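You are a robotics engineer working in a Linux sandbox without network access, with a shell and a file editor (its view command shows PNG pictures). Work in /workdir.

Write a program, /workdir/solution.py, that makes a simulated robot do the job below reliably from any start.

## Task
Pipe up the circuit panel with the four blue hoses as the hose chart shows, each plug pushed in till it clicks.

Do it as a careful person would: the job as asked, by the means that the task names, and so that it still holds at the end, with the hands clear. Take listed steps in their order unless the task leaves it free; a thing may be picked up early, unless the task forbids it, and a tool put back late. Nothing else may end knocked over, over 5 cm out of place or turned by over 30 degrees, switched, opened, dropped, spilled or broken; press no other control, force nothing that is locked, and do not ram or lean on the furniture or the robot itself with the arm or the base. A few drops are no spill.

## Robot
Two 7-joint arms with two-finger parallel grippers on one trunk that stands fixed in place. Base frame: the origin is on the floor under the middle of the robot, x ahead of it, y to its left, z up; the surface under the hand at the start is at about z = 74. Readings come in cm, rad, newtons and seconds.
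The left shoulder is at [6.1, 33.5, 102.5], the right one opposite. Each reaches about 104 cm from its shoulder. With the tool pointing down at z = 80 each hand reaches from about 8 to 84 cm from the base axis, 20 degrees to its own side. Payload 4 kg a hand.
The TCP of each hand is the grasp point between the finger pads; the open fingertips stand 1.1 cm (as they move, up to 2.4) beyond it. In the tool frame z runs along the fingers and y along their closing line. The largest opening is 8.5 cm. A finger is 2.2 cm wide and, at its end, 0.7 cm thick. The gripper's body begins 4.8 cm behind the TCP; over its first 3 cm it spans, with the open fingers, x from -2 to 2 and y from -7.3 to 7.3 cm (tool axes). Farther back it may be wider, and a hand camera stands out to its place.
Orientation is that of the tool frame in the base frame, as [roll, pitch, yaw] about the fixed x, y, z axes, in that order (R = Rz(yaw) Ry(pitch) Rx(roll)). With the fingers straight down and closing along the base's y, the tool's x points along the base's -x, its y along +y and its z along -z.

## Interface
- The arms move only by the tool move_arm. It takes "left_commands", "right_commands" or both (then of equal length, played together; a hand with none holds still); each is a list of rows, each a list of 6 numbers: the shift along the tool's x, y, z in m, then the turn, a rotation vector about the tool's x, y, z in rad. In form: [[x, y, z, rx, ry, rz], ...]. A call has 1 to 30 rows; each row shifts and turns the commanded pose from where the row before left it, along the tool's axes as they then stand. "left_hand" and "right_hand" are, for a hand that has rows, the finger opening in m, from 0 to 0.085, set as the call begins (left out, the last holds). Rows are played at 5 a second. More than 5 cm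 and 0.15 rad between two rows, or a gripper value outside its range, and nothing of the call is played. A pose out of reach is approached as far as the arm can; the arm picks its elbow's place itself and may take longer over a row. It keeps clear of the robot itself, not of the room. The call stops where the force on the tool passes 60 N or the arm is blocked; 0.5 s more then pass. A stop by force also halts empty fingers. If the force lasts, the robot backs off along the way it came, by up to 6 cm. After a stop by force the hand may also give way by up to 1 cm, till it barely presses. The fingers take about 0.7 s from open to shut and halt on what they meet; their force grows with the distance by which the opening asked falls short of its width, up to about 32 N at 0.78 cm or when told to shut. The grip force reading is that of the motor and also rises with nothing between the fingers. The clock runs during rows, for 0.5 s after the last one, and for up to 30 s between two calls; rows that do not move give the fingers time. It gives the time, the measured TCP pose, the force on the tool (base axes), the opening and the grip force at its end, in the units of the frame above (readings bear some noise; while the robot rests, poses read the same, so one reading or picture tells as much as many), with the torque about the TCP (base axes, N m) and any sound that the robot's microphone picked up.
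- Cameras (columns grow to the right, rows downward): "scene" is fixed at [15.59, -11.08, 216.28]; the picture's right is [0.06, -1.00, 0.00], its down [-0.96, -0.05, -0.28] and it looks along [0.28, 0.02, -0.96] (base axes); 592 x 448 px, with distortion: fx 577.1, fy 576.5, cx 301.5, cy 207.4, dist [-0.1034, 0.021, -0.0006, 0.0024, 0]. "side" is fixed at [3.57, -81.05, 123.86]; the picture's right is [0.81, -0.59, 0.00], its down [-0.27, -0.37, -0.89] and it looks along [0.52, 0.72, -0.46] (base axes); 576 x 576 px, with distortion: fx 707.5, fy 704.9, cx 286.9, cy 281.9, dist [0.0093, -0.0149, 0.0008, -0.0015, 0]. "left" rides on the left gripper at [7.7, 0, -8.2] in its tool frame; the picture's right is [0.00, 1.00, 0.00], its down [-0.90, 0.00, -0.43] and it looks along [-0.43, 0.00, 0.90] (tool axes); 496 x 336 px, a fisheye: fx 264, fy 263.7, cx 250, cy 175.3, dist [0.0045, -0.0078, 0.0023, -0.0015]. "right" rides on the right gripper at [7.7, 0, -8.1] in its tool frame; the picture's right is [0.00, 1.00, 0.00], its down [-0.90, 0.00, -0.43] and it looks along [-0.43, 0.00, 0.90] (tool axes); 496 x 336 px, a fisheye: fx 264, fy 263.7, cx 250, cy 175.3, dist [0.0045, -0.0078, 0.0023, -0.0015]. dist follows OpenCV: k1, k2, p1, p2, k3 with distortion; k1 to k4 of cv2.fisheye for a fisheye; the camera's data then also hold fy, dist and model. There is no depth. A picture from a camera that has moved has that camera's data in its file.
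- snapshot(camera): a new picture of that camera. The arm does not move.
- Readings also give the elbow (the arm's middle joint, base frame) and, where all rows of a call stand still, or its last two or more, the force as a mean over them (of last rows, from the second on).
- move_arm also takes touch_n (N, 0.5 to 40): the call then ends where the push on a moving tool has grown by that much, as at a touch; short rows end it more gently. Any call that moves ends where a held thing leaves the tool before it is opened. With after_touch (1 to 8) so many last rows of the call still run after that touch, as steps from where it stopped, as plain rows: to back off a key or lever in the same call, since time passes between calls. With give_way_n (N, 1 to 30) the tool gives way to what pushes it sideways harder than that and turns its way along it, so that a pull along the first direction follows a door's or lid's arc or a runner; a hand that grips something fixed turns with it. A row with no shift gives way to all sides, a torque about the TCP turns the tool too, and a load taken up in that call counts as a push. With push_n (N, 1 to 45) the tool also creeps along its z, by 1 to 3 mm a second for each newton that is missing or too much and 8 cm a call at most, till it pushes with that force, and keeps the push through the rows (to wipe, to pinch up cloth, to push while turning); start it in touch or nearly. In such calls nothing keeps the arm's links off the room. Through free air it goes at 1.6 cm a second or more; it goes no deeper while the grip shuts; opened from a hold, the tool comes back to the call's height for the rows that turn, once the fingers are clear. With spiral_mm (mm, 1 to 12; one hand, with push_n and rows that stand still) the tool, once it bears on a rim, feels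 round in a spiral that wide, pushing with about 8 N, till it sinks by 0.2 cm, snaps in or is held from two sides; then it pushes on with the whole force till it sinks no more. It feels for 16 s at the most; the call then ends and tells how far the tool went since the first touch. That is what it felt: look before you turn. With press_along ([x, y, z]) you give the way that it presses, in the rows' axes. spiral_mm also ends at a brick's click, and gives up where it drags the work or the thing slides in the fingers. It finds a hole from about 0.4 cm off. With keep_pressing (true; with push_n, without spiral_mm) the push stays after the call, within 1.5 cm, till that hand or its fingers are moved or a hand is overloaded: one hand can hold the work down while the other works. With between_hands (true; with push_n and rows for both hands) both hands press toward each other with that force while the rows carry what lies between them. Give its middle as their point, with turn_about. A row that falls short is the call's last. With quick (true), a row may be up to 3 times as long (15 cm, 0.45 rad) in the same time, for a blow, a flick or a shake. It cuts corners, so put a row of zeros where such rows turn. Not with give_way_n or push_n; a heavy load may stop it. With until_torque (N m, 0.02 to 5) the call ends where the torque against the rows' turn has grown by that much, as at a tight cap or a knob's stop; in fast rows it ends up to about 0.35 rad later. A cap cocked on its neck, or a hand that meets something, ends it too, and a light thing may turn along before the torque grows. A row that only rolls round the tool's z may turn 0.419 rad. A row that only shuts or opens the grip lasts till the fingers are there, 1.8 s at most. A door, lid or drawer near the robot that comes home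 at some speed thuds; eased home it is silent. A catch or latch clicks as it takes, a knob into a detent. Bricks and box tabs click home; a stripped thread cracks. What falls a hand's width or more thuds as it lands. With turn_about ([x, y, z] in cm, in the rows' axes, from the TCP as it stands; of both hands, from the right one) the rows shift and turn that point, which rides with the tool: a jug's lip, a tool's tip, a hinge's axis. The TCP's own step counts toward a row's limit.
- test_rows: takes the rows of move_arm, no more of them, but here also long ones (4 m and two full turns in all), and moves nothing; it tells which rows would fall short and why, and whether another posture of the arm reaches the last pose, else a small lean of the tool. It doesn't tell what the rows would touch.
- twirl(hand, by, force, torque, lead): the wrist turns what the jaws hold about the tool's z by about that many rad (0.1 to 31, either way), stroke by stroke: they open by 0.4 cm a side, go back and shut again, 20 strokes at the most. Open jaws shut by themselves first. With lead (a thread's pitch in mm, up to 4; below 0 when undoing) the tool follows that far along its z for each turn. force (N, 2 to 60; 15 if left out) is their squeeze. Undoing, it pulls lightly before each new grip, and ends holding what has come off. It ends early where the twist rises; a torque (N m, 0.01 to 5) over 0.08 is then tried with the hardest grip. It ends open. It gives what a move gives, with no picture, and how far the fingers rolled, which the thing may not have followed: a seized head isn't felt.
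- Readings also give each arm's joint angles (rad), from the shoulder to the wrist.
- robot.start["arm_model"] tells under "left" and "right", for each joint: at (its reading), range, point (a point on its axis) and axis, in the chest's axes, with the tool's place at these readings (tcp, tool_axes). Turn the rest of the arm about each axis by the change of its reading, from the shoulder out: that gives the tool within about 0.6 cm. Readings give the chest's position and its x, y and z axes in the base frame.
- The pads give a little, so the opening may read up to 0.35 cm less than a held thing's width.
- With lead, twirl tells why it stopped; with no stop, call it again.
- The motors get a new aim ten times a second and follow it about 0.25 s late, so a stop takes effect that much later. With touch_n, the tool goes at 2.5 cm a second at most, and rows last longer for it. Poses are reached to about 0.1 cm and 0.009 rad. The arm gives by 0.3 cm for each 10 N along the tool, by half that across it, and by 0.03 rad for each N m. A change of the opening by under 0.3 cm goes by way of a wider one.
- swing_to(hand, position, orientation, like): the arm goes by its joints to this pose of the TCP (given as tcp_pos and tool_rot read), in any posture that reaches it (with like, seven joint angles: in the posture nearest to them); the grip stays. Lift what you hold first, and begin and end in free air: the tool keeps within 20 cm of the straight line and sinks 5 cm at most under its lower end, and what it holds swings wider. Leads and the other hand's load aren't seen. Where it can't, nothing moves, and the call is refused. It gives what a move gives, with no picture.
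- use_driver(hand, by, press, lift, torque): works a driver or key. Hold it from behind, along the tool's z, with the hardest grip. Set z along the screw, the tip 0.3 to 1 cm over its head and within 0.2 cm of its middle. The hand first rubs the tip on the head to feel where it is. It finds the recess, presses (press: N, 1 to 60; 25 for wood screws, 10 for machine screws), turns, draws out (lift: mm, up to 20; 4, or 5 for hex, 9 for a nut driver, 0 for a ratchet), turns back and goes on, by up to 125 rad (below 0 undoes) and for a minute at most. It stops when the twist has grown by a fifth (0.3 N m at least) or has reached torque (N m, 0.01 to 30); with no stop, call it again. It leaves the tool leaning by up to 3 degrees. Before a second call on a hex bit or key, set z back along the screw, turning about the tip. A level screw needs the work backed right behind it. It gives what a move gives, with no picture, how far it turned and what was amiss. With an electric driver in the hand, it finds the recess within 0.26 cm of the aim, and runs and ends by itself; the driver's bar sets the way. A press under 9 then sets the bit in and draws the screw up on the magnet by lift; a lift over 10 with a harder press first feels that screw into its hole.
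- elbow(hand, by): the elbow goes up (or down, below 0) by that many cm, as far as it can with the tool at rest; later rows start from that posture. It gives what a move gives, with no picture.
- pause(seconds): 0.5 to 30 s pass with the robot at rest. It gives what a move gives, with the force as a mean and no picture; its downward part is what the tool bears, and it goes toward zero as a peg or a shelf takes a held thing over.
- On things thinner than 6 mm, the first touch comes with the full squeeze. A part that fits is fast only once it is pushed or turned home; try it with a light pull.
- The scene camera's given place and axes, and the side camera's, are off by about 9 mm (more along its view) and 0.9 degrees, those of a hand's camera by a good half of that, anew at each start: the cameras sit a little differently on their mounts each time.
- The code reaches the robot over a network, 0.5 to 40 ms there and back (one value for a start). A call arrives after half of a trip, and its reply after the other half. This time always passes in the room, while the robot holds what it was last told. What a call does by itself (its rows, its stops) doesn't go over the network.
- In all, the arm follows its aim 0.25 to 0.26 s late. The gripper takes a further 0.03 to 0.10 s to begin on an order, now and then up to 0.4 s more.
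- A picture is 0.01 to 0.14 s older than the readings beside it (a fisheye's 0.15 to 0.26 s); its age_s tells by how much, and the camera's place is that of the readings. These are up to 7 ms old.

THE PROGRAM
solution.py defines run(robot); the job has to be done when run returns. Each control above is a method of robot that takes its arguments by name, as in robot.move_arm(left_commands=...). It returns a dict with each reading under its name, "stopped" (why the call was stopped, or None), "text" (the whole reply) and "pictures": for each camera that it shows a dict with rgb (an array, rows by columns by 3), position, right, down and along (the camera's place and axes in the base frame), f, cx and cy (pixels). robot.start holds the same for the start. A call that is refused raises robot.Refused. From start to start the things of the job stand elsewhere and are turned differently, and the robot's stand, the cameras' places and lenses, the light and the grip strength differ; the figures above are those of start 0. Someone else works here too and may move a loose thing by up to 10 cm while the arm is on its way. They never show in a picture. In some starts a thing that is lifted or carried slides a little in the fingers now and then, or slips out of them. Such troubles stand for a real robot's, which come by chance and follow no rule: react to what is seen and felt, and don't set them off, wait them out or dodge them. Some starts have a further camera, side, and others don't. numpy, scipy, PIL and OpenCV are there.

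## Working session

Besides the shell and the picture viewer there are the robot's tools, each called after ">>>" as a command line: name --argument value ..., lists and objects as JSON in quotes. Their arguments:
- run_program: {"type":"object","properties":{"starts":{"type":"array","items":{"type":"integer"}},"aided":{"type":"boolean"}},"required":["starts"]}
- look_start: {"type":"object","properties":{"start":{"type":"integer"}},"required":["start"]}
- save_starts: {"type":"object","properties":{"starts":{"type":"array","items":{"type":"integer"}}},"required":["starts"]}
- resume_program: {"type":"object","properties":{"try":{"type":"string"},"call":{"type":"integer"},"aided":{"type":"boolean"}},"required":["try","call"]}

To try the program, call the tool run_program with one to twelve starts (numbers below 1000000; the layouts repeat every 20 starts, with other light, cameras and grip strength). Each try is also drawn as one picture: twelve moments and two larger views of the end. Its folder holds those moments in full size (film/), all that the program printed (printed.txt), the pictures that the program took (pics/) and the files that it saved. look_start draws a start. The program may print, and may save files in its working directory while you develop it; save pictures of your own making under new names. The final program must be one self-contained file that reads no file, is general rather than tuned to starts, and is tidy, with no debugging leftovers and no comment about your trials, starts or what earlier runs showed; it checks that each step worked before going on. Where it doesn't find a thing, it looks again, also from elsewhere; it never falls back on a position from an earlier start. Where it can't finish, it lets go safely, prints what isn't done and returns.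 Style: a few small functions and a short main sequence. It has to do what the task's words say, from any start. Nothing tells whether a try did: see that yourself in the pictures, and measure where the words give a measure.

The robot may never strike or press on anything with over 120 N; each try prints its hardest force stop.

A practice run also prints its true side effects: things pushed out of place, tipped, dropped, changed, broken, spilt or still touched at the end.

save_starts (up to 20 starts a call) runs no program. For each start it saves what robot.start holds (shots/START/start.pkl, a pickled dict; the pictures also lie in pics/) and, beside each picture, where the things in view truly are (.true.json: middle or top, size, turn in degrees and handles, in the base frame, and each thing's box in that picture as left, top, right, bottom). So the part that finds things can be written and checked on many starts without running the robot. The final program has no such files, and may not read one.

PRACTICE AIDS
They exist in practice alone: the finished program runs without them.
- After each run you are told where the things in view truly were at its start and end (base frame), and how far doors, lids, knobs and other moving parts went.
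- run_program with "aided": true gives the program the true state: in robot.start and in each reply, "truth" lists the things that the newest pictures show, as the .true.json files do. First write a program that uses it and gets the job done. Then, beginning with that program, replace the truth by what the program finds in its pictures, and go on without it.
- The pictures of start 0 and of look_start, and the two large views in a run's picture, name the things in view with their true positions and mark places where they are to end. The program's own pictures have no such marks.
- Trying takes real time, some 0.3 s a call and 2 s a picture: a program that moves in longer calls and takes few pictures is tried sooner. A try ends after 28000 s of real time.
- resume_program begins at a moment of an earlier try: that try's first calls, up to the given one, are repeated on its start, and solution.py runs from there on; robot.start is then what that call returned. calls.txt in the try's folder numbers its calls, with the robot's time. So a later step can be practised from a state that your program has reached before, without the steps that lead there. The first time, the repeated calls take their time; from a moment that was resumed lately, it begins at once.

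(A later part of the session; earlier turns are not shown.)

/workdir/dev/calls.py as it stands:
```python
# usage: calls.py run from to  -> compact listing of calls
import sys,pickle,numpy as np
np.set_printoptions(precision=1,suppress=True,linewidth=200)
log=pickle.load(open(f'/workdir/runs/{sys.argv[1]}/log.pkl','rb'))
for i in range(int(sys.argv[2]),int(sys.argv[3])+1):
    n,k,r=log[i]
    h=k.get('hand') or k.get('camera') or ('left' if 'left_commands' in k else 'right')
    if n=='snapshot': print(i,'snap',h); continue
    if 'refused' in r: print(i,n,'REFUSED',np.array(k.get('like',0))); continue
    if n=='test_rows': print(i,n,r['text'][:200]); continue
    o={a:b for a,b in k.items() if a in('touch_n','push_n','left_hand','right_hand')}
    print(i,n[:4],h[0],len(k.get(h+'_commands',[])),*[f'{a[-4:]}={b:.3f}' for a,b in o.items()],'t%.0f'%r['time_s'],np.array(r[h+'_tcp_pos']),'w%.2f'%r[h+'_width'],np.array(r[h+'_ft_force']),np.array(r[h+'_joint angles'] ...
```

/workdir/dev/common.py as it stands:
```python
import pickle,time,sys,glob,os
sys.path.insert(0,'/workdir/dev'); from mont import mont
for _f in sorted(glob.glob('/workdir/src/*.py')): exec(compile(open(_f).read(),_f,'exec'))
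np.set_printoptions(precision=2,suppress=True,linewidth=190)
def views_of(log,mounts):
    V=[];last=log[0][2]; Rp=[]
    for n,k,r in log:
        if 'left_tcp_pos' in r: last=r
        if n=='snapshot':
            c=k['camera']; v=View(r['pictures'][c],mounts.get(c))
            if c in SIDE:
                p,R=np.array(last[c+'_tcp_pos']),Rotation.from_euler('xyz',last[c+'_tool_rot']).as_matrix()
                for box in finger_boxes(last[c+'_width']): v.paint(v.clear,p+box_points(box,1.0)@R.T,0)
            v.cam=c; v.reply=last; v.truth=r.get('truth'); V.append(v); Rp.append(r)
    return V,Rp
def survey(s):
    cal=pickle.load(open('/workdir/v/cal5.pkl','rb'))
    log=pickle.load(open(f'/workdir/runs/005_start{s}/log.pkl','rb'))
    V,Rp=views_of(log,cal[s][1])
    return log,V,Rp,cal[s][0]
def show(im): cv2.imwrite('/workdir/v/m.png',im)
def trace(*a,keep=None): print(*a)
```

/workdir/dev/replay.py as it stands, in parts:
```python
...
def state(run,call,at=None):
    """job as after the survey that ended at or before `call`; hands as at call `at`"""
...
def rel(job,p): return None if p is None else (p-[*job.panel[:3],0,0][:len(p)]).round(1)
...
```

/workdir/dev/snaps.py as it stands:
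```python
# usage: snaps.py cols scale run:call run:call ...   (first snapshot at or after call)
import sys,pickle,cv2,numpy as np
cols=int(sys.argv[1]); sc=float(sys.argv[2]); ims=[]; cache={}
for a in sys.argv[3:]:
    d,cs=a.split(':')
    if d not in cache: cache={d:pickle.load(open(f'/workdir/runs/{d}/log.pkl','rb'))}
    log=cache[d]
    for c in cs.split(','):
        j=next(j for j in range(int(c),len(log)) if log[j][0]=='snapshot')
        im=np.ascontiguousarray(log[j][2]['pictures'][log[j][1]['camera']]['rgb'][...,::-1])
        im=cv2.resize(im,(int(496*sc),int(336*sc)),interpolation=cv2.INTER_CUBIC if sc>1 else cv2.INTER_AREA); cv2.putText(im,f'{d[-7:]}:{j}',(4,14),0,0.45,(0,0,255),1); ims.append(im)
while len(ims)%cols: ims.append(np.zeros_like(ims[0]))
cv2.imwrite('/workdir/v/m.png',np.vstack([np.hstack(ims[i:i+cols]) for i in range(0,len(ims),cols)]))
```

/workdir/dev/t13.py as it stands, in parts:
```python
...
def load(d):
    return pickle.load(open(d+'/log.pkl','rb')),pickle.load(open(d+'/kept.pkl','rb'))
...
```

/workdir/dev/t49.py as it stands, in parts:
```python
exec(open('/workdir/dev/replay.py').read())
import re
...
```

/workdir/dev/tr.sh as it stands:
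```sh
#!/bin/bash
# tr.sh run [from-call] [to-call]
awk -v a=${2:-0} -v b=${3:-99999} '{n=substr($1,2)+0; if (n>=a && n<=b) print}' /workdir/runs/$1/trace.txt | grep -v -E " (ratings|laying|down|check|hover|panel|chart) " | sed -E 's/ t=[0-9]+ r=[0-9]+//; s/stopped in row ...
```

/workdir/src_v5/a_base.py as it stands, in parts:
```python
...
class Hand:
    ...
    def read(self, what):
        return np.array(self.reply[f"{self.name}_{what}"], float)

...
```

```bash
cd /workdir && python dev/snaps.py 3 1.0 019_start76:61,65,72,92,94,96 && ls runs/019_start76/film && cat runs/019_start76/calls.txt | sed -n 70,95p | cut -c1-150
```

```text
00_0s.png
01_50s.png
02_89s.png
03_148s.png
04_226s.png
05_337s.png
06_533s.png
07_757s.png
08_993s.png
09_1171s.png
10_1383s.png
11_1560s.png
70 188.5 s move_arm
71 189.8 s move_arm
72 189.8 s snapshot
73 189.9 s test_rows
74 191.4 s move_arm
75 195.7 s move_arm
76 196.6 s move_arm
77 197.8 s move_arm
78 200.9 s move_arm
79 200.9 s test_rows
80 204.2 s move_arm
81 205.7 s move_arm
82 205.7 s test_rows
83 207.0 s move_arm
84 207.0 s test_rows
85 212.0 s move_arm
86 213.3 s move_arm
87 213.3 s test_rows
88 216.7 s move_arm
89 220.6 s move_arm
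90 221.7 s move_arm
91 226.1 s swing_to
92 226.1 s snapshot
93 235.9 s swing_to
94 235.9 s snapshot
95 241.7 s swing_to
```

View /workdir/v/m.png

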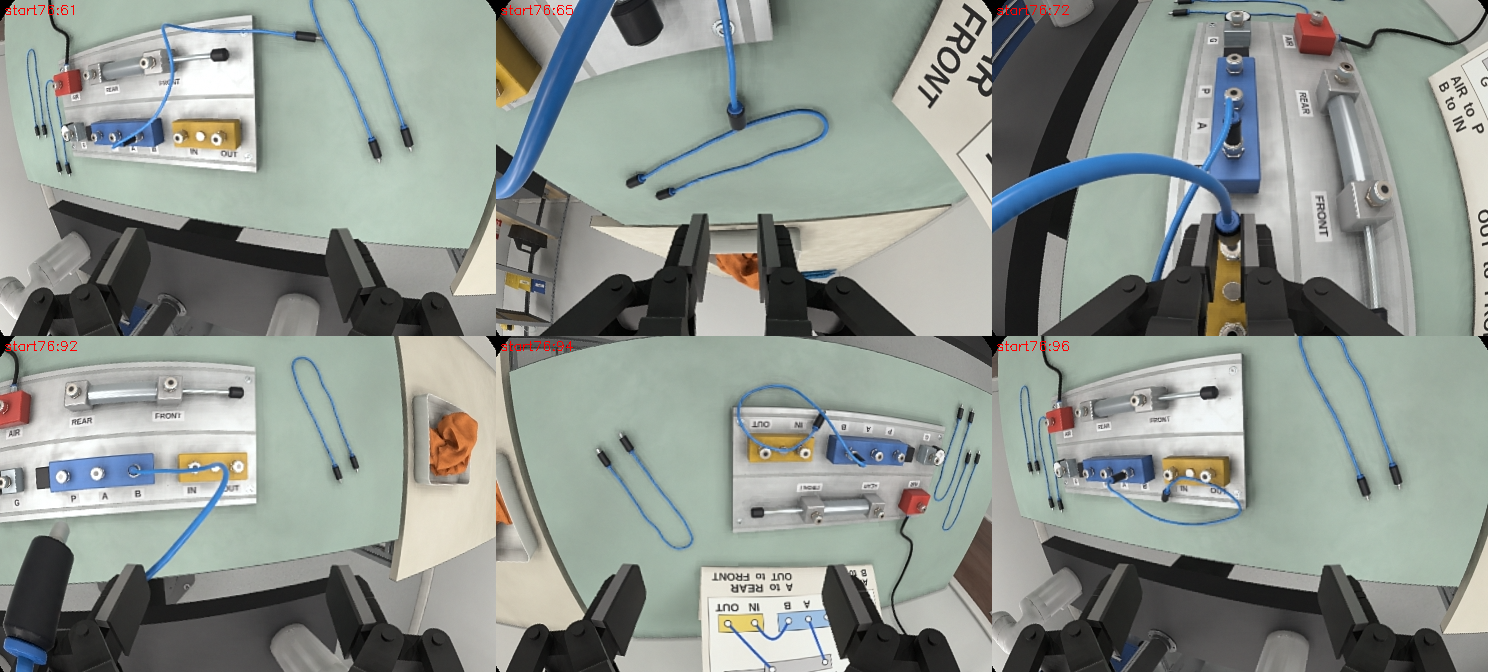

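```bash
cd /workdir && W=150 dev/tr.sh 019_start76 200 540 | grep -v "width\|held" | cut -c1-150; cat dev/replay.py | head -50; cat dev/hook.py
```

```text
#207 survey left 3 [0,35,176,0]0 [-10,29,192,0]1 [0,39,181,0]0 [-10,26,178,0]1 [-4,-10,137,-27]B
#209 lift 7.72 [ -0.27 38.99 0.65 180.92 0. ] 38
#218 lay REAR [12.08 34.28 0.65 88. 0. ] 4.08 225.0 top 225 [ 0.58 0.19 0.41 0.96 0.24 1.77 -0.89]
#225 pushed [-0.16 -0.23 -0.18] ['heard: snap'] 4.2
#237 survey left 4 [-10,29,192,0]0 [-10,26,179,0]0 [14,35,80,0]REAR [-4,-10,137,-25]B
#239 second left 1.38 90.0 30 [-0.22 0.59 -0.69 1.41 0.63 1.37 1.19]
#251 pushed [ 0.12 0.01 -0.17] [] 7.1
#255 turned 15
#262 pushed [-0.03 0.17 -0.23] ['heard: snap'] 3.5
#274 survey left 5 [-10,26,179,0]0 [-10,29,192,0]0 [-4,-10,126,0]B
#276 lift 4.98 [ -9.84 29.02 0.65 192.32 0. ] 38
#285 lay AIR [ 4.65 39.56 0.65 104. 0. ] 4.57 240.0 top 240 [ 0.94 0.07 0.76 1.12 0.33 1.83 -1.12]
#292 pushed [-0.07 -0.23 -0.29] ['heard: snap'] 4.3
#304 survey left 6 [1,39,131,0]AIR [-4,-11,124,0]B
#306 second left 2.81 90.0 38 [0.12 0.36 0.09 1.65 0.16 1.32 0.77]
#318 pushed [ 0.02 0.08 -0.49] ['heard: snap'] 5.1
#331 survey right 7 [-4,-10,139,-27]B
#338 survey right 7 [-4,-10,138,-28]B
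#340 lay out right 12.75 [ -1.34 -13.05 6.2 125.84 0. ] [ 0.85 -29.36 0.65 312. 0. ] False
#345 TROUBLE the fingers missed
#354 survey right 7 [-4,-10,139,-28]B
#356 lay out right 13.5 [ -0.58 -14.36 6.2 112.57 0. ] [ 0.84 -28.99 0.65 312. 0. ] False
#361 TROUBLE the fingers missed
#370 survey right 7 [-4,-10,139,-29]B
#372 lay out right 11.41 [ -1.45 -13.07 6.2 123.95 0. ] [ -9.13 17.6 0.65 112. 0. ] False
#377 TROUBLE the fingers missed
#386 survey right 7 [-4,-10,139,-29]B
#388 lay out right 11.92 [ -0.44 -15.67 4.4 91.34 0. ] [ -8.99 17.25 0.65 112. 0. ] False
#393 TROUBLE the fingers missed
#402 survey right 7 [-4,-10,140,-27]B
#404 lay out right 14.54 [ -0.61 -14.39 6.2 107.6 0. ] [ 0.84 -28.99 0.65 312. 0. ] False
#409 TROUBLE the fingers missed
#418 survey right 7 [-4,-10,140,-26]B
#420 lay out right 13.2 [ -1.36 -13.13 6.2 123.85 0. ] [ -9.13 17.6 0.65 112. 0. ] False
#425 TROUBLE the fingers missed
#434 survey right 7 [-4,-10,141,-28]B
#436 lay out right 13.27 [ -2.18 -21.07 4.4 46.19 0. ] [ -8.99 17.25 0.65 112. 0. ] False
#454 survey left 7 ?[3,16]B
#461 survey left 7 ?[3,16]B
#463 lay out left 5.26 [ 3.63 14.93 6.81 102.21 0. ] [ -9.43 -21.33 0.65 280. 0. ] False
#469 > move_arm the force on the tool changed by as much as was asked
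#470 > move_arm the force on the tool changed by as much as was asked
#480 survey right 7 ?[11,15]B
#488 survey left 7 ?[-4,-5]B
#496 survey right 7 ?[9,15]B
#504 survey left 7 ?[-3,5]B
#511 survey left 7 ?[10,15]B
#518 survey left 7 ?[10,15]B
#520 lay out left 6.53 [ 7.61 13.96 11.3 31.5 0. ] [ -8.68 -20.04 0.65 280. 0. ] False
#526 > move_arm the force on the tool changed by as much as was asked
#527 > move_arm the force on the tool changed by as much as was asked
#537 survey right 7 ?[7,14]B
exec(open('/workdir/dev/common.py').read())
class Fake:
    Refused=ValueError
def state(run,call,at=None):
    """job as after the survey that ended at or before `call`; hands as at call `at`"""
    global LOG
    LOG=log=pickle.load(open(f'/workdir/runs/{run}/log.pkl','rb')); kept=pickle.load(open(f'/workdir/runs/{run}/kept.pkl','rb'))
    i,k=[(i,k) for i,t,k in kept if t=='survey' and i<=call][-1]
    r=Fake(); r.start=log[0][2]; job=Job(r); job.panel=k['panel']; job.chart=k['chart']; job.pairs=k['pairs']; job.seated=set(k['seated']); job.focus=k['focus']; job.tried=list(k.get('tried',[]))
    V,_=views_of(log[:i+1],k['mounts']); job.views=V[-3:]
    last=[x[2] for x in log[:(at or i)+1] if 'left_tcp_pos' in x[2]][-1]
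    for h in job.hands: h.reply=last; h.mount[:]=k['mounts'][h.name]
    job.ends=[LooseEnd(*e) for e in k['ends']]; job.loops=k['loops']
    return job
def rel(job,p): return None if p is None else (p-[*job.panel[:3],0,0][:len(p)]).round(1)
def trace(*a,keep=None):
    if '-v' in sys.argv: print(*a)


# ---- dev hook
import pickle as _pk, time as _tm, traceback as _tb
_LOG=[]; _T0=_tm.time(); _NOW=[0]
def trace(*a,keep=None):
    with open('trace.txt','a') as f: print(f'#{len(_LOG)-1} t={_NOW[0]:.0f} r={_tm.time()-_T0:.0f}',*[np.round(x,2) if isinstance(x,(float,np.floating)) else x for x in a],file=f)
    if keep is not None: _KEPT.append((len(_LOG)-1,a[0],keep))
_KEPT=[]
class _Rec:
    def __init__(s, robot):
        s._r=robot; s.start=robot.start; s.Refused=robot.Refused; _LOG.append(('start',{},robot.start))
    def __getattr__(s,name):
        f=getattr(s._r,name)
        def call(**k):
            try: r=f(**k)
            except s.Refused as e:
                _LOG.append((name,k,{'refused':str(e)})); trace(name,'REFUSED',str(e)[:200]); raise
            _LOG.append((name,k,r)); _NOW[0]=r.get('time_s',_NOW[0])
            extra=[l for l in r['text'].splitlines() if l.startswith(('heard','the '))]
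            if (r.get('stopped') or extra) and 'spiral_mm' not in k: trace('   >',name,(r.get('stopped') or '')[:160],extra)
            return r
        return call
_run=run
def run(robot):
    np.set_printoptions(precision=2,suppress=True,linewidth=200)
    try: _run(_Rec(robot))
    except Exception:
        trace(_tb.format_exc()); raise
    finally:
        print('sim',round(_NOW[0]),'real',round(_tm.time()-_T0),'cpu',round(_tm.process_time()))
        _pk.dump(_LOG,open('log.pkl','wb')); _pk.dump(_KEPT,open('kept.pkl','wb'))
```

```bash
cd /workdir && ls -la runs/019_start76/log.pkl runs/012_start56/log.pkl runs/01[3-8]*/log.pkl; cat > dev/t50.py <<'E'
import pickle,sys,numpy as np
from scipy.spatial.transform import Rotation
np.set_printoptions(precision=2,suppress=True,linewidth=200)
run,hand,a,b=sys.argv[1],sys.argv[2],int(sys.argv[3]),int(sys.argv[4])
log=pickle.load(open(f'/workdir/runs/{run}/log.pkl','rb'))
for i in range(a,min(b+1,len(log))):
    n,k,r=log[i]
    if n in('move_arm','pause'):
        R=Rotation.from_euler('xyz',r[f'{hand}_tool_rot']).as_matrix(); F=np.array(r[f'{hand}_ft_force']); M=np.array(r[f'{hand}_moment'])
        f,m=F@R,M@R*100
        perp=np.cross(f,m)/max(f@f,1e-6)
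        z=-9; s=(z-perp[2])/f[2] if abs(f[2])>.3 else 0
        print(i,np.array(r[f'{hand}_tcp_pos']),'F',F,'tool f',f,'m',m,'closest',perp,'at z=-9',perp+s*f)
E
python dev/t50.py 019_start76 right 74 90; for r in 013 014 015 016 017 018; do ls runs/${r}_start56/trace.txt; done
```

```text
-rw-r--r-- 1 agent agent  1300416 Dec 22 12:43 runs/013_start56/log.pkl
-rw-r--r-- 1 agent agent  3559690 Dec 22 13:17 runs/014_start56/log.pkl
-rw-r--r-- 1 agent agent  2021888 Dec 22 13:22 runs/015_start56/log.pkl
-rw-r--r-- 1 agent agent  2021909 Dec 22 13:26 runs/016_start56/log.pkl
-rw-r--r-- 1 agent agent  2024770 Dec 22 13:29 runs/017_start56/log.pkl
-rw-r--r-- 1 agent agent    23701 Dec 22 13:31 runs/018_start56/log.pkl
-rw-r--r-- 1 agent agent 61201185 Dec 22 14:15 runs/019_start76/log.pkl
74 [ 41.99 -16.6   84.07] F [-0.1  0.2  0.1] tool f [ 0.21 -0.1   0.09] m [ 0.64 -2.    0.77] closest [ 1.63 -1.7  -5.77] at z=-9 [ 1.63 -1.7  -5.77]
75 [ 42.05 -16.65  82.16] F [ 1.3  0.2 -0.2] tool f [-0.04  1.3   0.3 ] m [-0.99  3.97  2.07] closest [ 0.85 -0.12  0.63] at z=-9 [ 0.85 -0.12  0.63]
76 [ 42.04 -16.64  82.16] F [ 0.5 -0.5  0.3] tool f [-0.07  0.51 -0.57] m [-1.64 -0.95 -3.8 ] closest [-4.19  1.15  1.52] at z=-9 [-5.46 10.5  -9.  ]
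77 [ 41.95 -19.82  85.66] F [0.  0.7 0.3] tool f [ 0.66 -0.    0.37] m [-0.61  0.01 -0.79] closest [-0.    0.52  0.01] at z=-9 [-16.1   0.6  -9. ]
78 [ 42.12 -21.52  88.03] F [ 1.5  3.1 -1.1] tool f [1.01 1.45 3.16] m [-12.38  -0.09   1.95] closest [ 0.24 -3.14  1.36] at z=-9 [-3.08 -7.88 -9.  ]
80 [ 41.97 -21.36  88.  ] F [-0.7  6.  -0.3] tool f [-0.48  3.45  4.95] m [-13.16  -1.9    0.52] closest [ 0.31 -1.77  1.27] at z=-9 [ 1.3  -8.93 -9.  ]
81 [ 41.81 -21.23  88.66] F [ 0.   3.8 -1.1] tool f [-0.48  1.33  3.69] m [-10.97   0.85   2.83] closest [ 0.04 -2.5   0.91] at z=-9 [ 1.32 -6.07 -9.  ]
83 [ 41.69 -21.13  89.07] F [-0.2  4.  -1.5] tool f [-0.21  1.22  4.09] m [-13.12   0.92   2.25] closest [-0.05 -2.91  0.86] at z=-9 [ 0.45 -5.85 -9.  ]
85 [ 41.87 -21.47  89.11] F [-1.5  2.1 -1.7] tool f [-1.34 -0.7   2.69] m [-0.46 -1.19 -0.62] closest [ 0.38 -0.22  0.13] at z=-9 [ 4.94  2.17 -9.  ]
86 [ 41.85 -21.48  89.64] F [-0.4  2.6 -1.9] tool f [-0.32 -0.28  3.22] m [-4.92 -5.44 -0.47] closest [ 1.67 -1.52  0.03] at z=-9 [ 2.58 -0.73 -9.  ]
88 [ 41.85 -21.52  89.67] F [-0.7  0.7 -0.8] tool f [0.08 0.73 1.04] m [-3.73 -1.7  -3.03] closest [-0.28 -2.24  1.6 ] at z=-9 [-1.12 -9.7  -9.  ]
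89 [ 41.98 -23.98 105.7 ] F [-0.3 -0.5 -0.3] tool f [ 0.48  0.39 -0.22] m [-4.38 -0.73  4.16] closest [ 3.38 -2.44  3.13] at z=-9 [ 3.38 -2.44  3.13]
90 [ 41.97 -23.92 105.65] F [ 0.   0.  -1.3] tool f [1.02 0.19 0.79] m [-3.95  0.34  3.36] closest [ 0.21 -3.86  0.64] at z=-9 [-12.19  -6.13  -9.  ]
runs/014_start56/trace.txt
runs/015_start56/trace.txt
runs/016_start56/trace.txt
runs/017_start56/trace.txt
runs/018_start56/trace.txtls: cannot access 'runs/012_start56/log.pkl': No such file or directory
ls: cannot access 'runs/013_start56/trace.txt': No such file or directory
```

```bash
cd /workdir && cat dev/build.py; ls dev/*.py | tr '\n' ' '; cat > dev/t51.py <<'E'
exec(open('/workdir/dev/replay.py').read())
job=state('019_start76',61)
np.set_printoptions(precision=1,suppress=True,linewidth=200)
for e in job.ends:
    if e.port: print(rel(job,e.plug)); print((e.course-job.panel[:3])[::4].T)
calls=[(n,k) for n,k,r in LOG[64:79] if n=='move_arm']
open('dev/calls76.txt','w').write(repr(calls))
print(job.panel,[k for k in LOG[0][2]['pictures']])
E
python dev/t51.py
```

```text
import sys,glob,re
src=''.join(open(f).read() for f in sorted(glob.glob('/workdir/src/*.py')))
if sys.argv[1:]==['final']:
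    src=''.join(l for l in src.splitlines(True) if not l.rstrip().endswith('#D'))
else:
    for f in sys.argv[1:]: src+=open(f).read()
    src+=open('/workdir/dev/hook.py').read()
open('/workdir/solution.py','w').write(src); compile(src,'solution.py','exec'); print(len(src.splitlines()),'lines')
dev/build.py dev/calls.py dev/cam.py dev/common.py dev/exp1.py dev/exp2.py dev/exp3.py dev/exp4.py dev/hook.py dev/kin.py dev/lib0.py dev/mont.py dev/replay.py dev/snaps.py dev/t1.py dev/t10.py dev/t11.py dev/t12.py dev/t13.py dev/t14.py dev/t15.py dev/t16.py dev/t17.py dev/t18.py dev/t19.py dev/t2.py dev/t20.py dev/t21.py dev/t22.py dev/t23.py dev/t24.py dev/t25.py dev/t26.py dev/t27.py dev/t28.py dev/t29.py dev/t3.py dev/t30.py dev/t31.py dev/t32.py dev/t33.py dev/t34.py dev/t35.py dev/t36.py dev/t37.py dev/t38.py dev/t39.py dev/t4.py dev/t40.py dev/t41.py dev/t42.py dev/t43.py dev/t44.py dev/t45.py dev/t46.py dev/t47.py dev/t48.py dev/t49.py dev/t5.py dev/t50.py dev/t6.py dev/t7.py dev/t8.py dev/t9.py dev/x_look.py [ 13.3 -30.1   0.7 261.3   0. ]
[[ 13.5  14.   14.2  14.4  14.8  15.1  15.3  14.6  12.5   9.6   7.    4.8   3.    1.7   0.5   0. ]
 [-28.4 -25.6 -22.6 -19.7 -16.9 -15.1 -14.6 -15.5 -16.9 -17.3 -16.1 -14.2 -11.8  -9.2  -6.5  -5. ]
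 [  0.7   1.2   1.5   1.5   2.3   4.6   7.5  10.2  11.6  11.6  11.1  10.9  10.7  10.8  11.2   9.2]]
[42.1 -1.8 74.1  0. ] ['scene', 'right', 'left', 'side']
```

```bash
cd /workdir && cp -r src src_v6 && python - <<'E'
calls=open('dev/calls76.txt').read()
open('solution.py','w').write(f'''
CALLS={calls}
def run(robot):
    for i,(n,k) in enumerate(CALLS):
        if i in (3,5):
            pass
        if i==5:
            rows=k['right_commands']
            for a in range(0,20,5):
                robot.move_arm(right_commands=rows[a:a+5]); robot.snapshot(camera='side'); robot.snapshot(camera='scene')
            continue
        r=robot.move_arm(**k)
        if i in (0,2,6,8,10,11):
            robot.snapshot(camera='side'); robot.snapshot(camera='scene')
    print(r['text'][:300])
''')
import ast
for i,(n,k) in enumerate(eval(calls)): print(i,len(k['right_commands']),{a:b for a,b in k.items() if 'commands' not in a})
E
```

```text
0 4 {'right_hand': 0.024}
1 5 {'touch_n': 10}
2 5 {'touch_n': 8}
3 1 {'right_hand': 0.012}
4 1 {'right_hand': 0.005}
5 20 {}
6 4 {}
7 5 {'touch_n': 10}
8 2 {'push_n': 20, 'spiral_mm': 6, 'press_along': [-0.7589790933623115, -9.29481317305915e-17, 0.6511149943281322]}
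9 1 {'right_hand': 0.024}
10 3 {}
11 30 {'touch_n': 3}
```

>>> resume_program --try "019_start76" --call 63

```text
start 76: the program ran to its end; ended at 203 s after 35 calls; force stops 0; side effects: hose is still touched; picture: runs/020_start76/film.png
truly, at the start (base frame, cm): air hose middle [55.0, 35.4, 74.3]; hose plug middle [41.9, 37.2, 74.6], turned -87.0 degrees; hose plug middle [42.2, 32.4, 74.6], turned -87.0 degrees; air hose middle [44.8, 26.3, 74.3]; hose plug middle [32.0, 29.1, 74.6], turned -91.0 degrees; hose plug middle [31.9, 24.3, 74.6], turned -91.0 degrees; air hose middle [42.3, -20.5, 76.1]; hose plug middle [30.1, -23.7, 74.6], turned -62.0 degrees; hose plug middle [32.4, -27.9, 74.6], turned -62.0 degrees; air hose middle [53.2, -38.2, 74.3]; hose plug middle [40.6, -41.8, 74.6], turned -64.0 degrees; hose plug middle [42.7, -46.1, 74.6], turned -64.0 degrees; hose chart middle [79.5, -11.8, 87.3], turned -97.0 degrees
truly, at the end (base frame, cm): air hose middle [55.0, 35.4, 74.3]; hose plug middle [41.9, 37.2, 74.6], turned -87.0 degrees; hose plug middle [42.2, 32.4, 74.6], turned -87.0 degrees; air hose middle [44.8, 26.3, 74.3]; hose plug middle [32.0, 29.1, 74.6], turned -91.0 degrees; hose plug middle [31.9, 24.3, 74.6], turned -91.0 degrees; air hose middle [39.5, -19.2, 88.1]; hose plug middle [42.1, -14.8, 80.4], turned -157.0 degrees; hose plug middle [42.1, -7.0, 81.1], turned -152.0 degrees; air hose middle [53.2, -38.3, 74.3]; hose plug middle [40.6, -41.8, 74.6], turned -64.0 degrees; hose plug middle [42.7, -46.1, 74.6], turned -64.0 degrees; hose chart middle [79.5, -11.8, 87.3], turned -97.0 degrees
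time_s: 203.1
left_tcp_pos: [21.98, 58.03, 111.97]
left_tool_rot: [3.138, -0.002, 0.956]
left_ft_force: [-0.3, -0.3, 0.1]
left_moment: [-0.02, -0.04, 0.03]
left_width: 8.54
left_grip_force: 0.0
left_joint angles: [0.365, 0.497, 2.082, 1.689, -0.436, 1.7, 0.757]
left_elbow: [25.7, 27.21, 139.2]
right
```

```bash
cd /workdir && ls runs/020_start76/pics/*.png | tr '\n' ' '; python - <<'E'
import glob,cv2,numpy as np
fs=sorted(glob.glob('/workdir/runs/020_start76/pics/*_side.png'))
ims=[]
for f in fs:
    im=cv2.imread(f); im=cv2.resize(im[60:460,130:530],None,fx=1,fy=1,interpolation=cv2.INTER_CUBIC); cv2.putText(im,f.split('/')[-1],(3,14),0,.5,(0,0,255)); ims.append(im)
while len(ims)%4: ims.append(ims[0]*0)
cv2.imwrite('/workdir/v/m.png',np.vstack([np.hstack(ims[i:i+4]) for i in range(0,len(ims),4)]))
E
```

```text
runs/020_start76/pics/086_side.png runs/020_start76/pics/087_scene.png runs/020_start76/pics/090_side.png runs/020_start76/pics/091_scene.png runs/020_start76/pics/095_side.png runs/020_start76/pics/096_scene.png runs/020_start76/pics/098_side.png runs/020_start76/pics/099_scene.png runs/020_start76/pics/101_side.png runs/020_start76/pics/102_scene.png runs/020_start76/pics/104_side.png runs/020_start76/pics/105_scene.png runs/020_start76/pics/107_side.png runs/020_start76/pics/108_scene.png runs/020_start76/pics/111_side.png runs/020_start76/pics/112_scene.png runs/020_start76/pics/115_side.png runs/020_start76/pics/116_scene.png runs/020_start76/pics/118_side.png runs/020_start76/pics/119_scene.png 
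```

View /workdir/v/m.png

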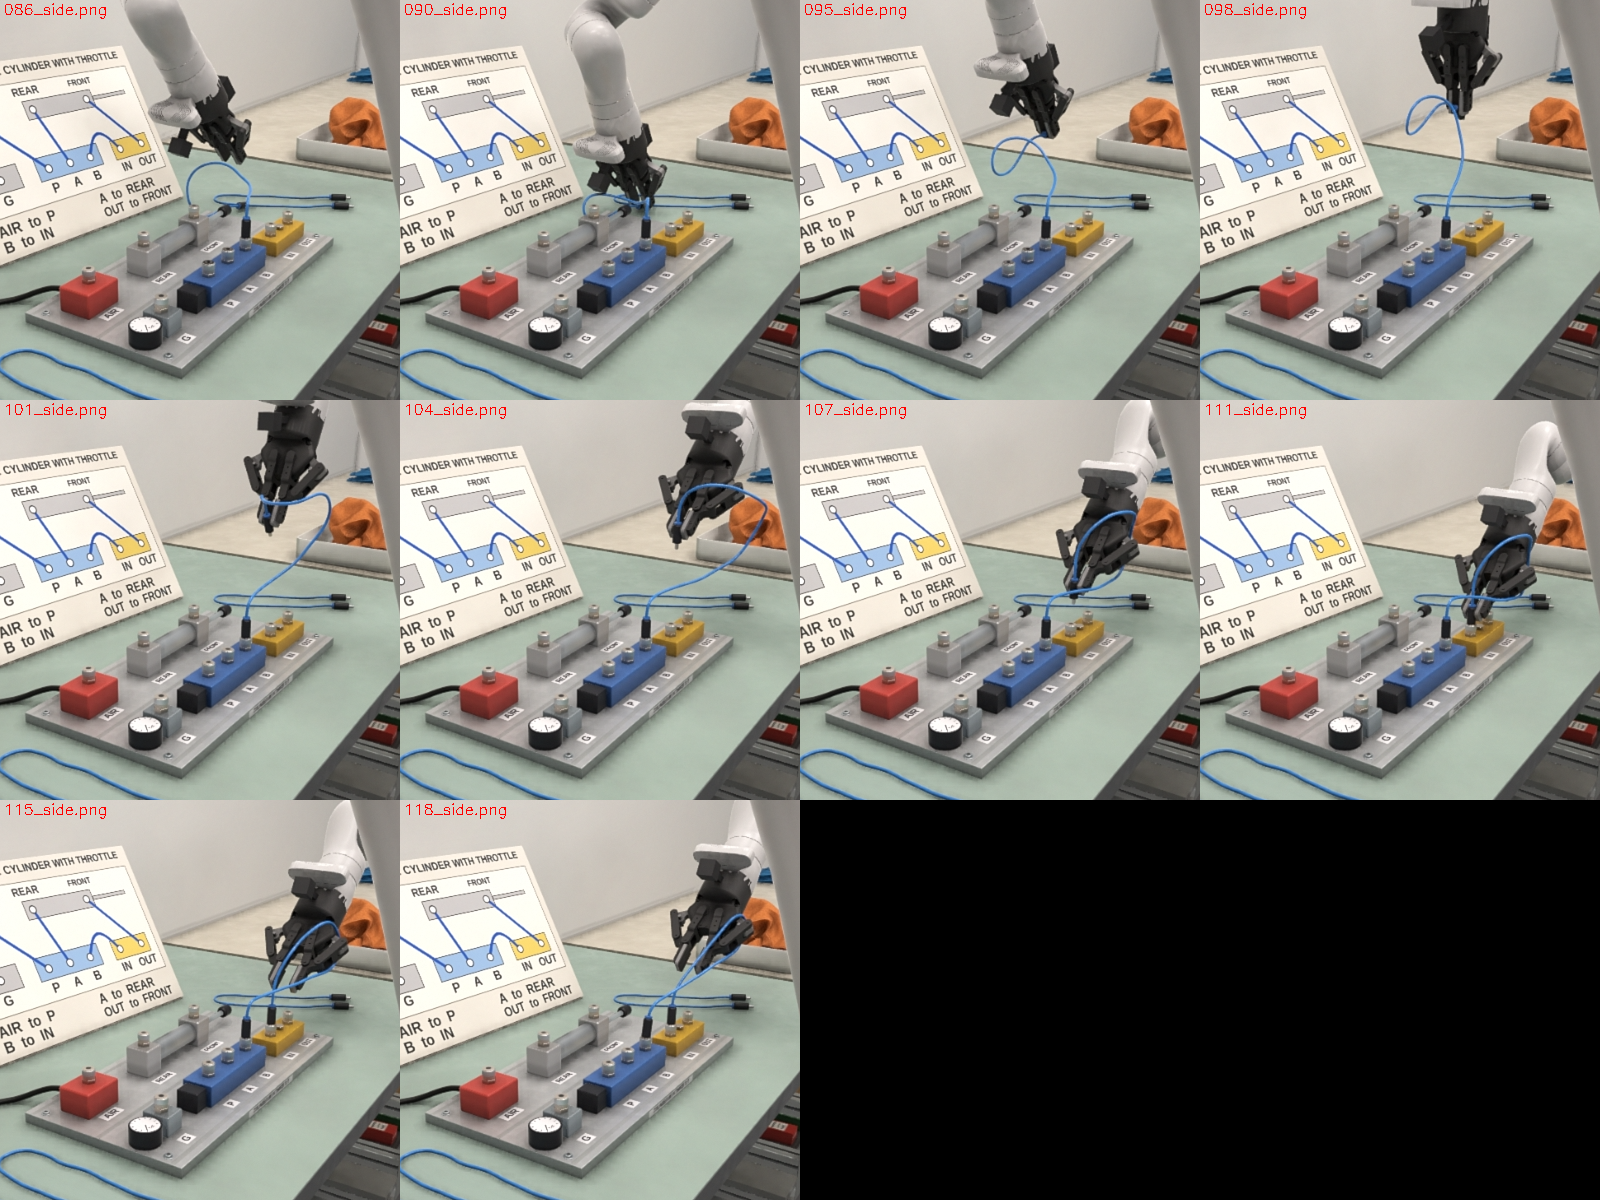

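```bash
cd /workdir && grep -E "check|down|width|held" runs/019_start76/trace.txt | awk '{ $2="";$3=""; print}' | sed -n 17,48p | cut -c1-110; python dev/calls.py 019_start76 159 163 | cut -c1-160;  python dev/calls.py 019_start76 177 181 | cut -c1-160; python dev/calls.py 019_start76 195 199 | cut -c1-160; python dev/calls.py 019_start76 213 216 | cut -c1-160; python - <<'E'
import pickle
log=pickle.load(open('/workdir/runs/019_start76/log.pkl','rb'))
print([l for l in log[162][2]['text'].splitlines() if not l.startswith(('right_','left_','chest'))])
E
```

```text
#132   down [ 0.06 -0.08 0.06] [ 0.1 0. -0.2]
#133   width 1.25 0.1
#134   width 1.22 21.0
#137   held -0.11 -0.11 0.93 1.22
#157   check [ 0.11 -0. 0. 0.4 0. ] 1.05
#159   down [-0.02 -0.02 -0.11] [-0.5 -0.3 0.4]
#160   width 1.26 3.1
#161   width 1.26 21.3
#162   > move_arm stopped in row 9 (left hand): the held thing left the tool; the commanded pose is now the me
#175   check [ 0.04 -0.03 0. 0.33 0. ] 1.04
#177   down [-0.02 -0.04 -0.02] [ 0.7 -0.4 0.4]
#178   width 1.27 2.0
#179   width 1.27 28.1
#180   > move_arm stopped in row 8 (left hand): the held thing left the tool; the commanded pose is now the me
#193   check [0.05 0.07 0. 0.35 0. ] 1.06
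#195   down [-0.03 0.01 -0.01] [-0.6 -0.2 0.1]
#196   width 1.27 1.6
#197   width 1.27 27.8
#198   > move_arm stopped in row 7 (left hand): the held thing left the tool; the commanded pose is now the me
#211   check [ 0.14 0.03 0. -0.21 0. ] 1.05
#213   down [ 0.12 0.04 -0.05] [ 0.2 0. -0.4]
#214   width 1.29 2.7
#215   width 1.29 27.8
#222   held 0.23 1.17 0.84 1.29
#241   check [ 0.01 -0.3 0. -0.38 0. ] 1.09
#243   down [-0.01 0.01 0.04] [ 0.4 -0.4 -0.4]
#244   width 1.2 1.1
#245   width 1.2 20.5
#248   held 0.1 1.98 0.91 1.2
#254   held 0.22 13.68 0.9 1.2
#278   check [0.2 0.01 0. 0.08 0. ] 1.03
#280   down [-0.01 0.02 -0.08] [ 1. 0.2 -0.5]
159 move l 5 ch_n=8.000 t421 [33.6 29.  76.7] w2.40 [-0.5 -0.3  0.4]   
160 move l 1 hand=0.012 t422 [33.6 29.  76.7] w1.26 [-0.4 -0.1  0.4]   
161 move l 1 hand=0.005 t423 [33.6 29.  76.7] w1.26 [0.4 0.  0.6]   
162 move l 19 t425 [36.  28.3 95.8] w0.52 [-1.4 -1.3  1.6]  ng left the tool; the commanded pose is now the measured one ['heard: thud']
163 move l 1 hand=0.024 t426 [36.  28.3 95.7] w2.40 [0.7 0.3 0.3]   
177 move l 4 ch_n=8.000 t462 [43.8 32.4 76.7] w2.41 [ 0.7 -0.4  0.4]   
178 move l 1 hand=0.012 t463 [43.8 32.4 76.8] w1.27 [-0.6 -0.7  0.5]   
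179 move l 1 hand=0.005 t464 [43.8 32.4 76.8] w1.27 [-0.4 -1.   0.2]   
180 move l 19 t466 [45.6 33.1 93.2] w0.48 [-1.4 -1.   3.9]  ng left the tool; the commanded pose is now the measured one 
181 move l 1 hand=0.024 t466 [45.5 33.1 92.8] w2.37 [1.  0.5 0.2]   
195 move l 4 ch_n=8.000 t501 [43.7 37.3 76.8] w2.41 [-0.6 -0.2  0.1]   
196 move l 1 hand=0.012 t502 [43.7 37.3 76.8] w1.27 [ 0.1 -0.4 -0.3]   
197 move l 1 hand=0.005 t503 [43.7 37.3 76.8] w1.27 [-0.2  0.3 -0.3]   
198 move l 19 t504 [45.3 36.9 92.5] w0.51 [-0.3 -0.6  3.8]  ng left the tool; the commanded pose is now the measured one 
199 move l 1 hand=0.024 t505 [45.3 36.9 92.1] w2.46 [-0.6  0.7 -0.1]   
213 move l 5 ch_n=8.000 t540 [43.3 37.3 76.7] w2.42 [ 0.2  0.  -0.4]   
214 move l 1 hand=0.012 t541 [43.3 37.2 76.7] w1.29 [0.1 0.2 0.4]   
215 move l 1 hand=0.005 t542 [43.3 37.2 76.7] w1.29 [-0.5 -0.2  0. ]   
216 move l 19 t546 [ 52.9  35.1 128.1] w1.29 [ 0.5 -0.5 -0.6]   
['time_s: 424.9', "left joints allow a turn about the tool's z of: [4.363, -4.189]", 'heard: thud', 'stopped in row 9 (left hand): the held thing left the tool; the commanded pose is now the measured one']
```

```bash
cd /workdir && grep -l "left the tool" runs/01[0129]*/trace.txt | while read f; do echo $f $(grep -c "left the tool" $f); done; for f in runs/019_start{50,72,76}/trace.txt; do grep -B4 "left the tool" $f | grep -E "down|left the" | cut -c1-100; done; echo; grep -h " down " runs/019*/trace.txt | awk '{print}' | sed 's/.*down \[//; s/\].*//' | awk '{print $3}' | sort -n | awk '{a[NR]=$1} END{print a[1],a[int(NR*.1)],a[int(NR*.5)],a[int(NR*.9)],a[NR]}'
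```

```text
runs/010_start23/trace.txt 1
runs/010_start25/trace.txt 2
runs/011_start30/trace.txt 1
runs/011_start37/trace.txt 1
runs/011_start54/trace.txt 1
runs/011_start59/trace.txt 1
runs/012_start40/trace.txt 1
runs/012_start48/trace.txt 1
runs/012_start56/trace.txt 1
runs/019_start50/trace.txt 1
runs/019_start72/trace.txt 2
runs/019_start76/trace.txt 3
#69 t=218 r=416 down [-0.19 -0.14 -0.13] [1.  0.1 0.6]
#72 t=222 r=425    > move_arm stopped in row 9 (left hand): the held thing left the tool; the comman
#67 t=210 r=333 down [ 0.01 -0.11  0.06] [-0.7 -0.5  0.4]
#70 t=215 r=342    > move_arm stopped in row 13 (right hand): the held thing left the tool; the comm
#177 t=503 r=797 down [0.02 0.02 0.03] [ 0.2 -0.9 -0.1]
#180 t=507 r=803    > move_arm stopped in row 8 (left hand): the held thing left the tool; the comma
#159 t=421 r=797 down [-0.02 -0.02 -0.11] [-0.5 -0.3  0.4]
#162 t=425 r=803    > move_arm stopped in row 9 (left hand): the held thing left the tool; the comma
#177 t=462 r=852 down [-0.02 -0.04 -0.02] [ 0.7 -0.4  0.4]
#180 t=466 r=858    > move_arm stopped in row 8 (left hand): the held thing left the tool; the comma
#195 t=501 r=903 down [-0.03  0.01 -0.01] [-0.6 -0.2  0.1]
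#198 t=504 r=908    > move_arm stopped in row 7 (left hand): the held thing left the tool; the comma

-0.16 -0.12 0. 0.08 0.16
```

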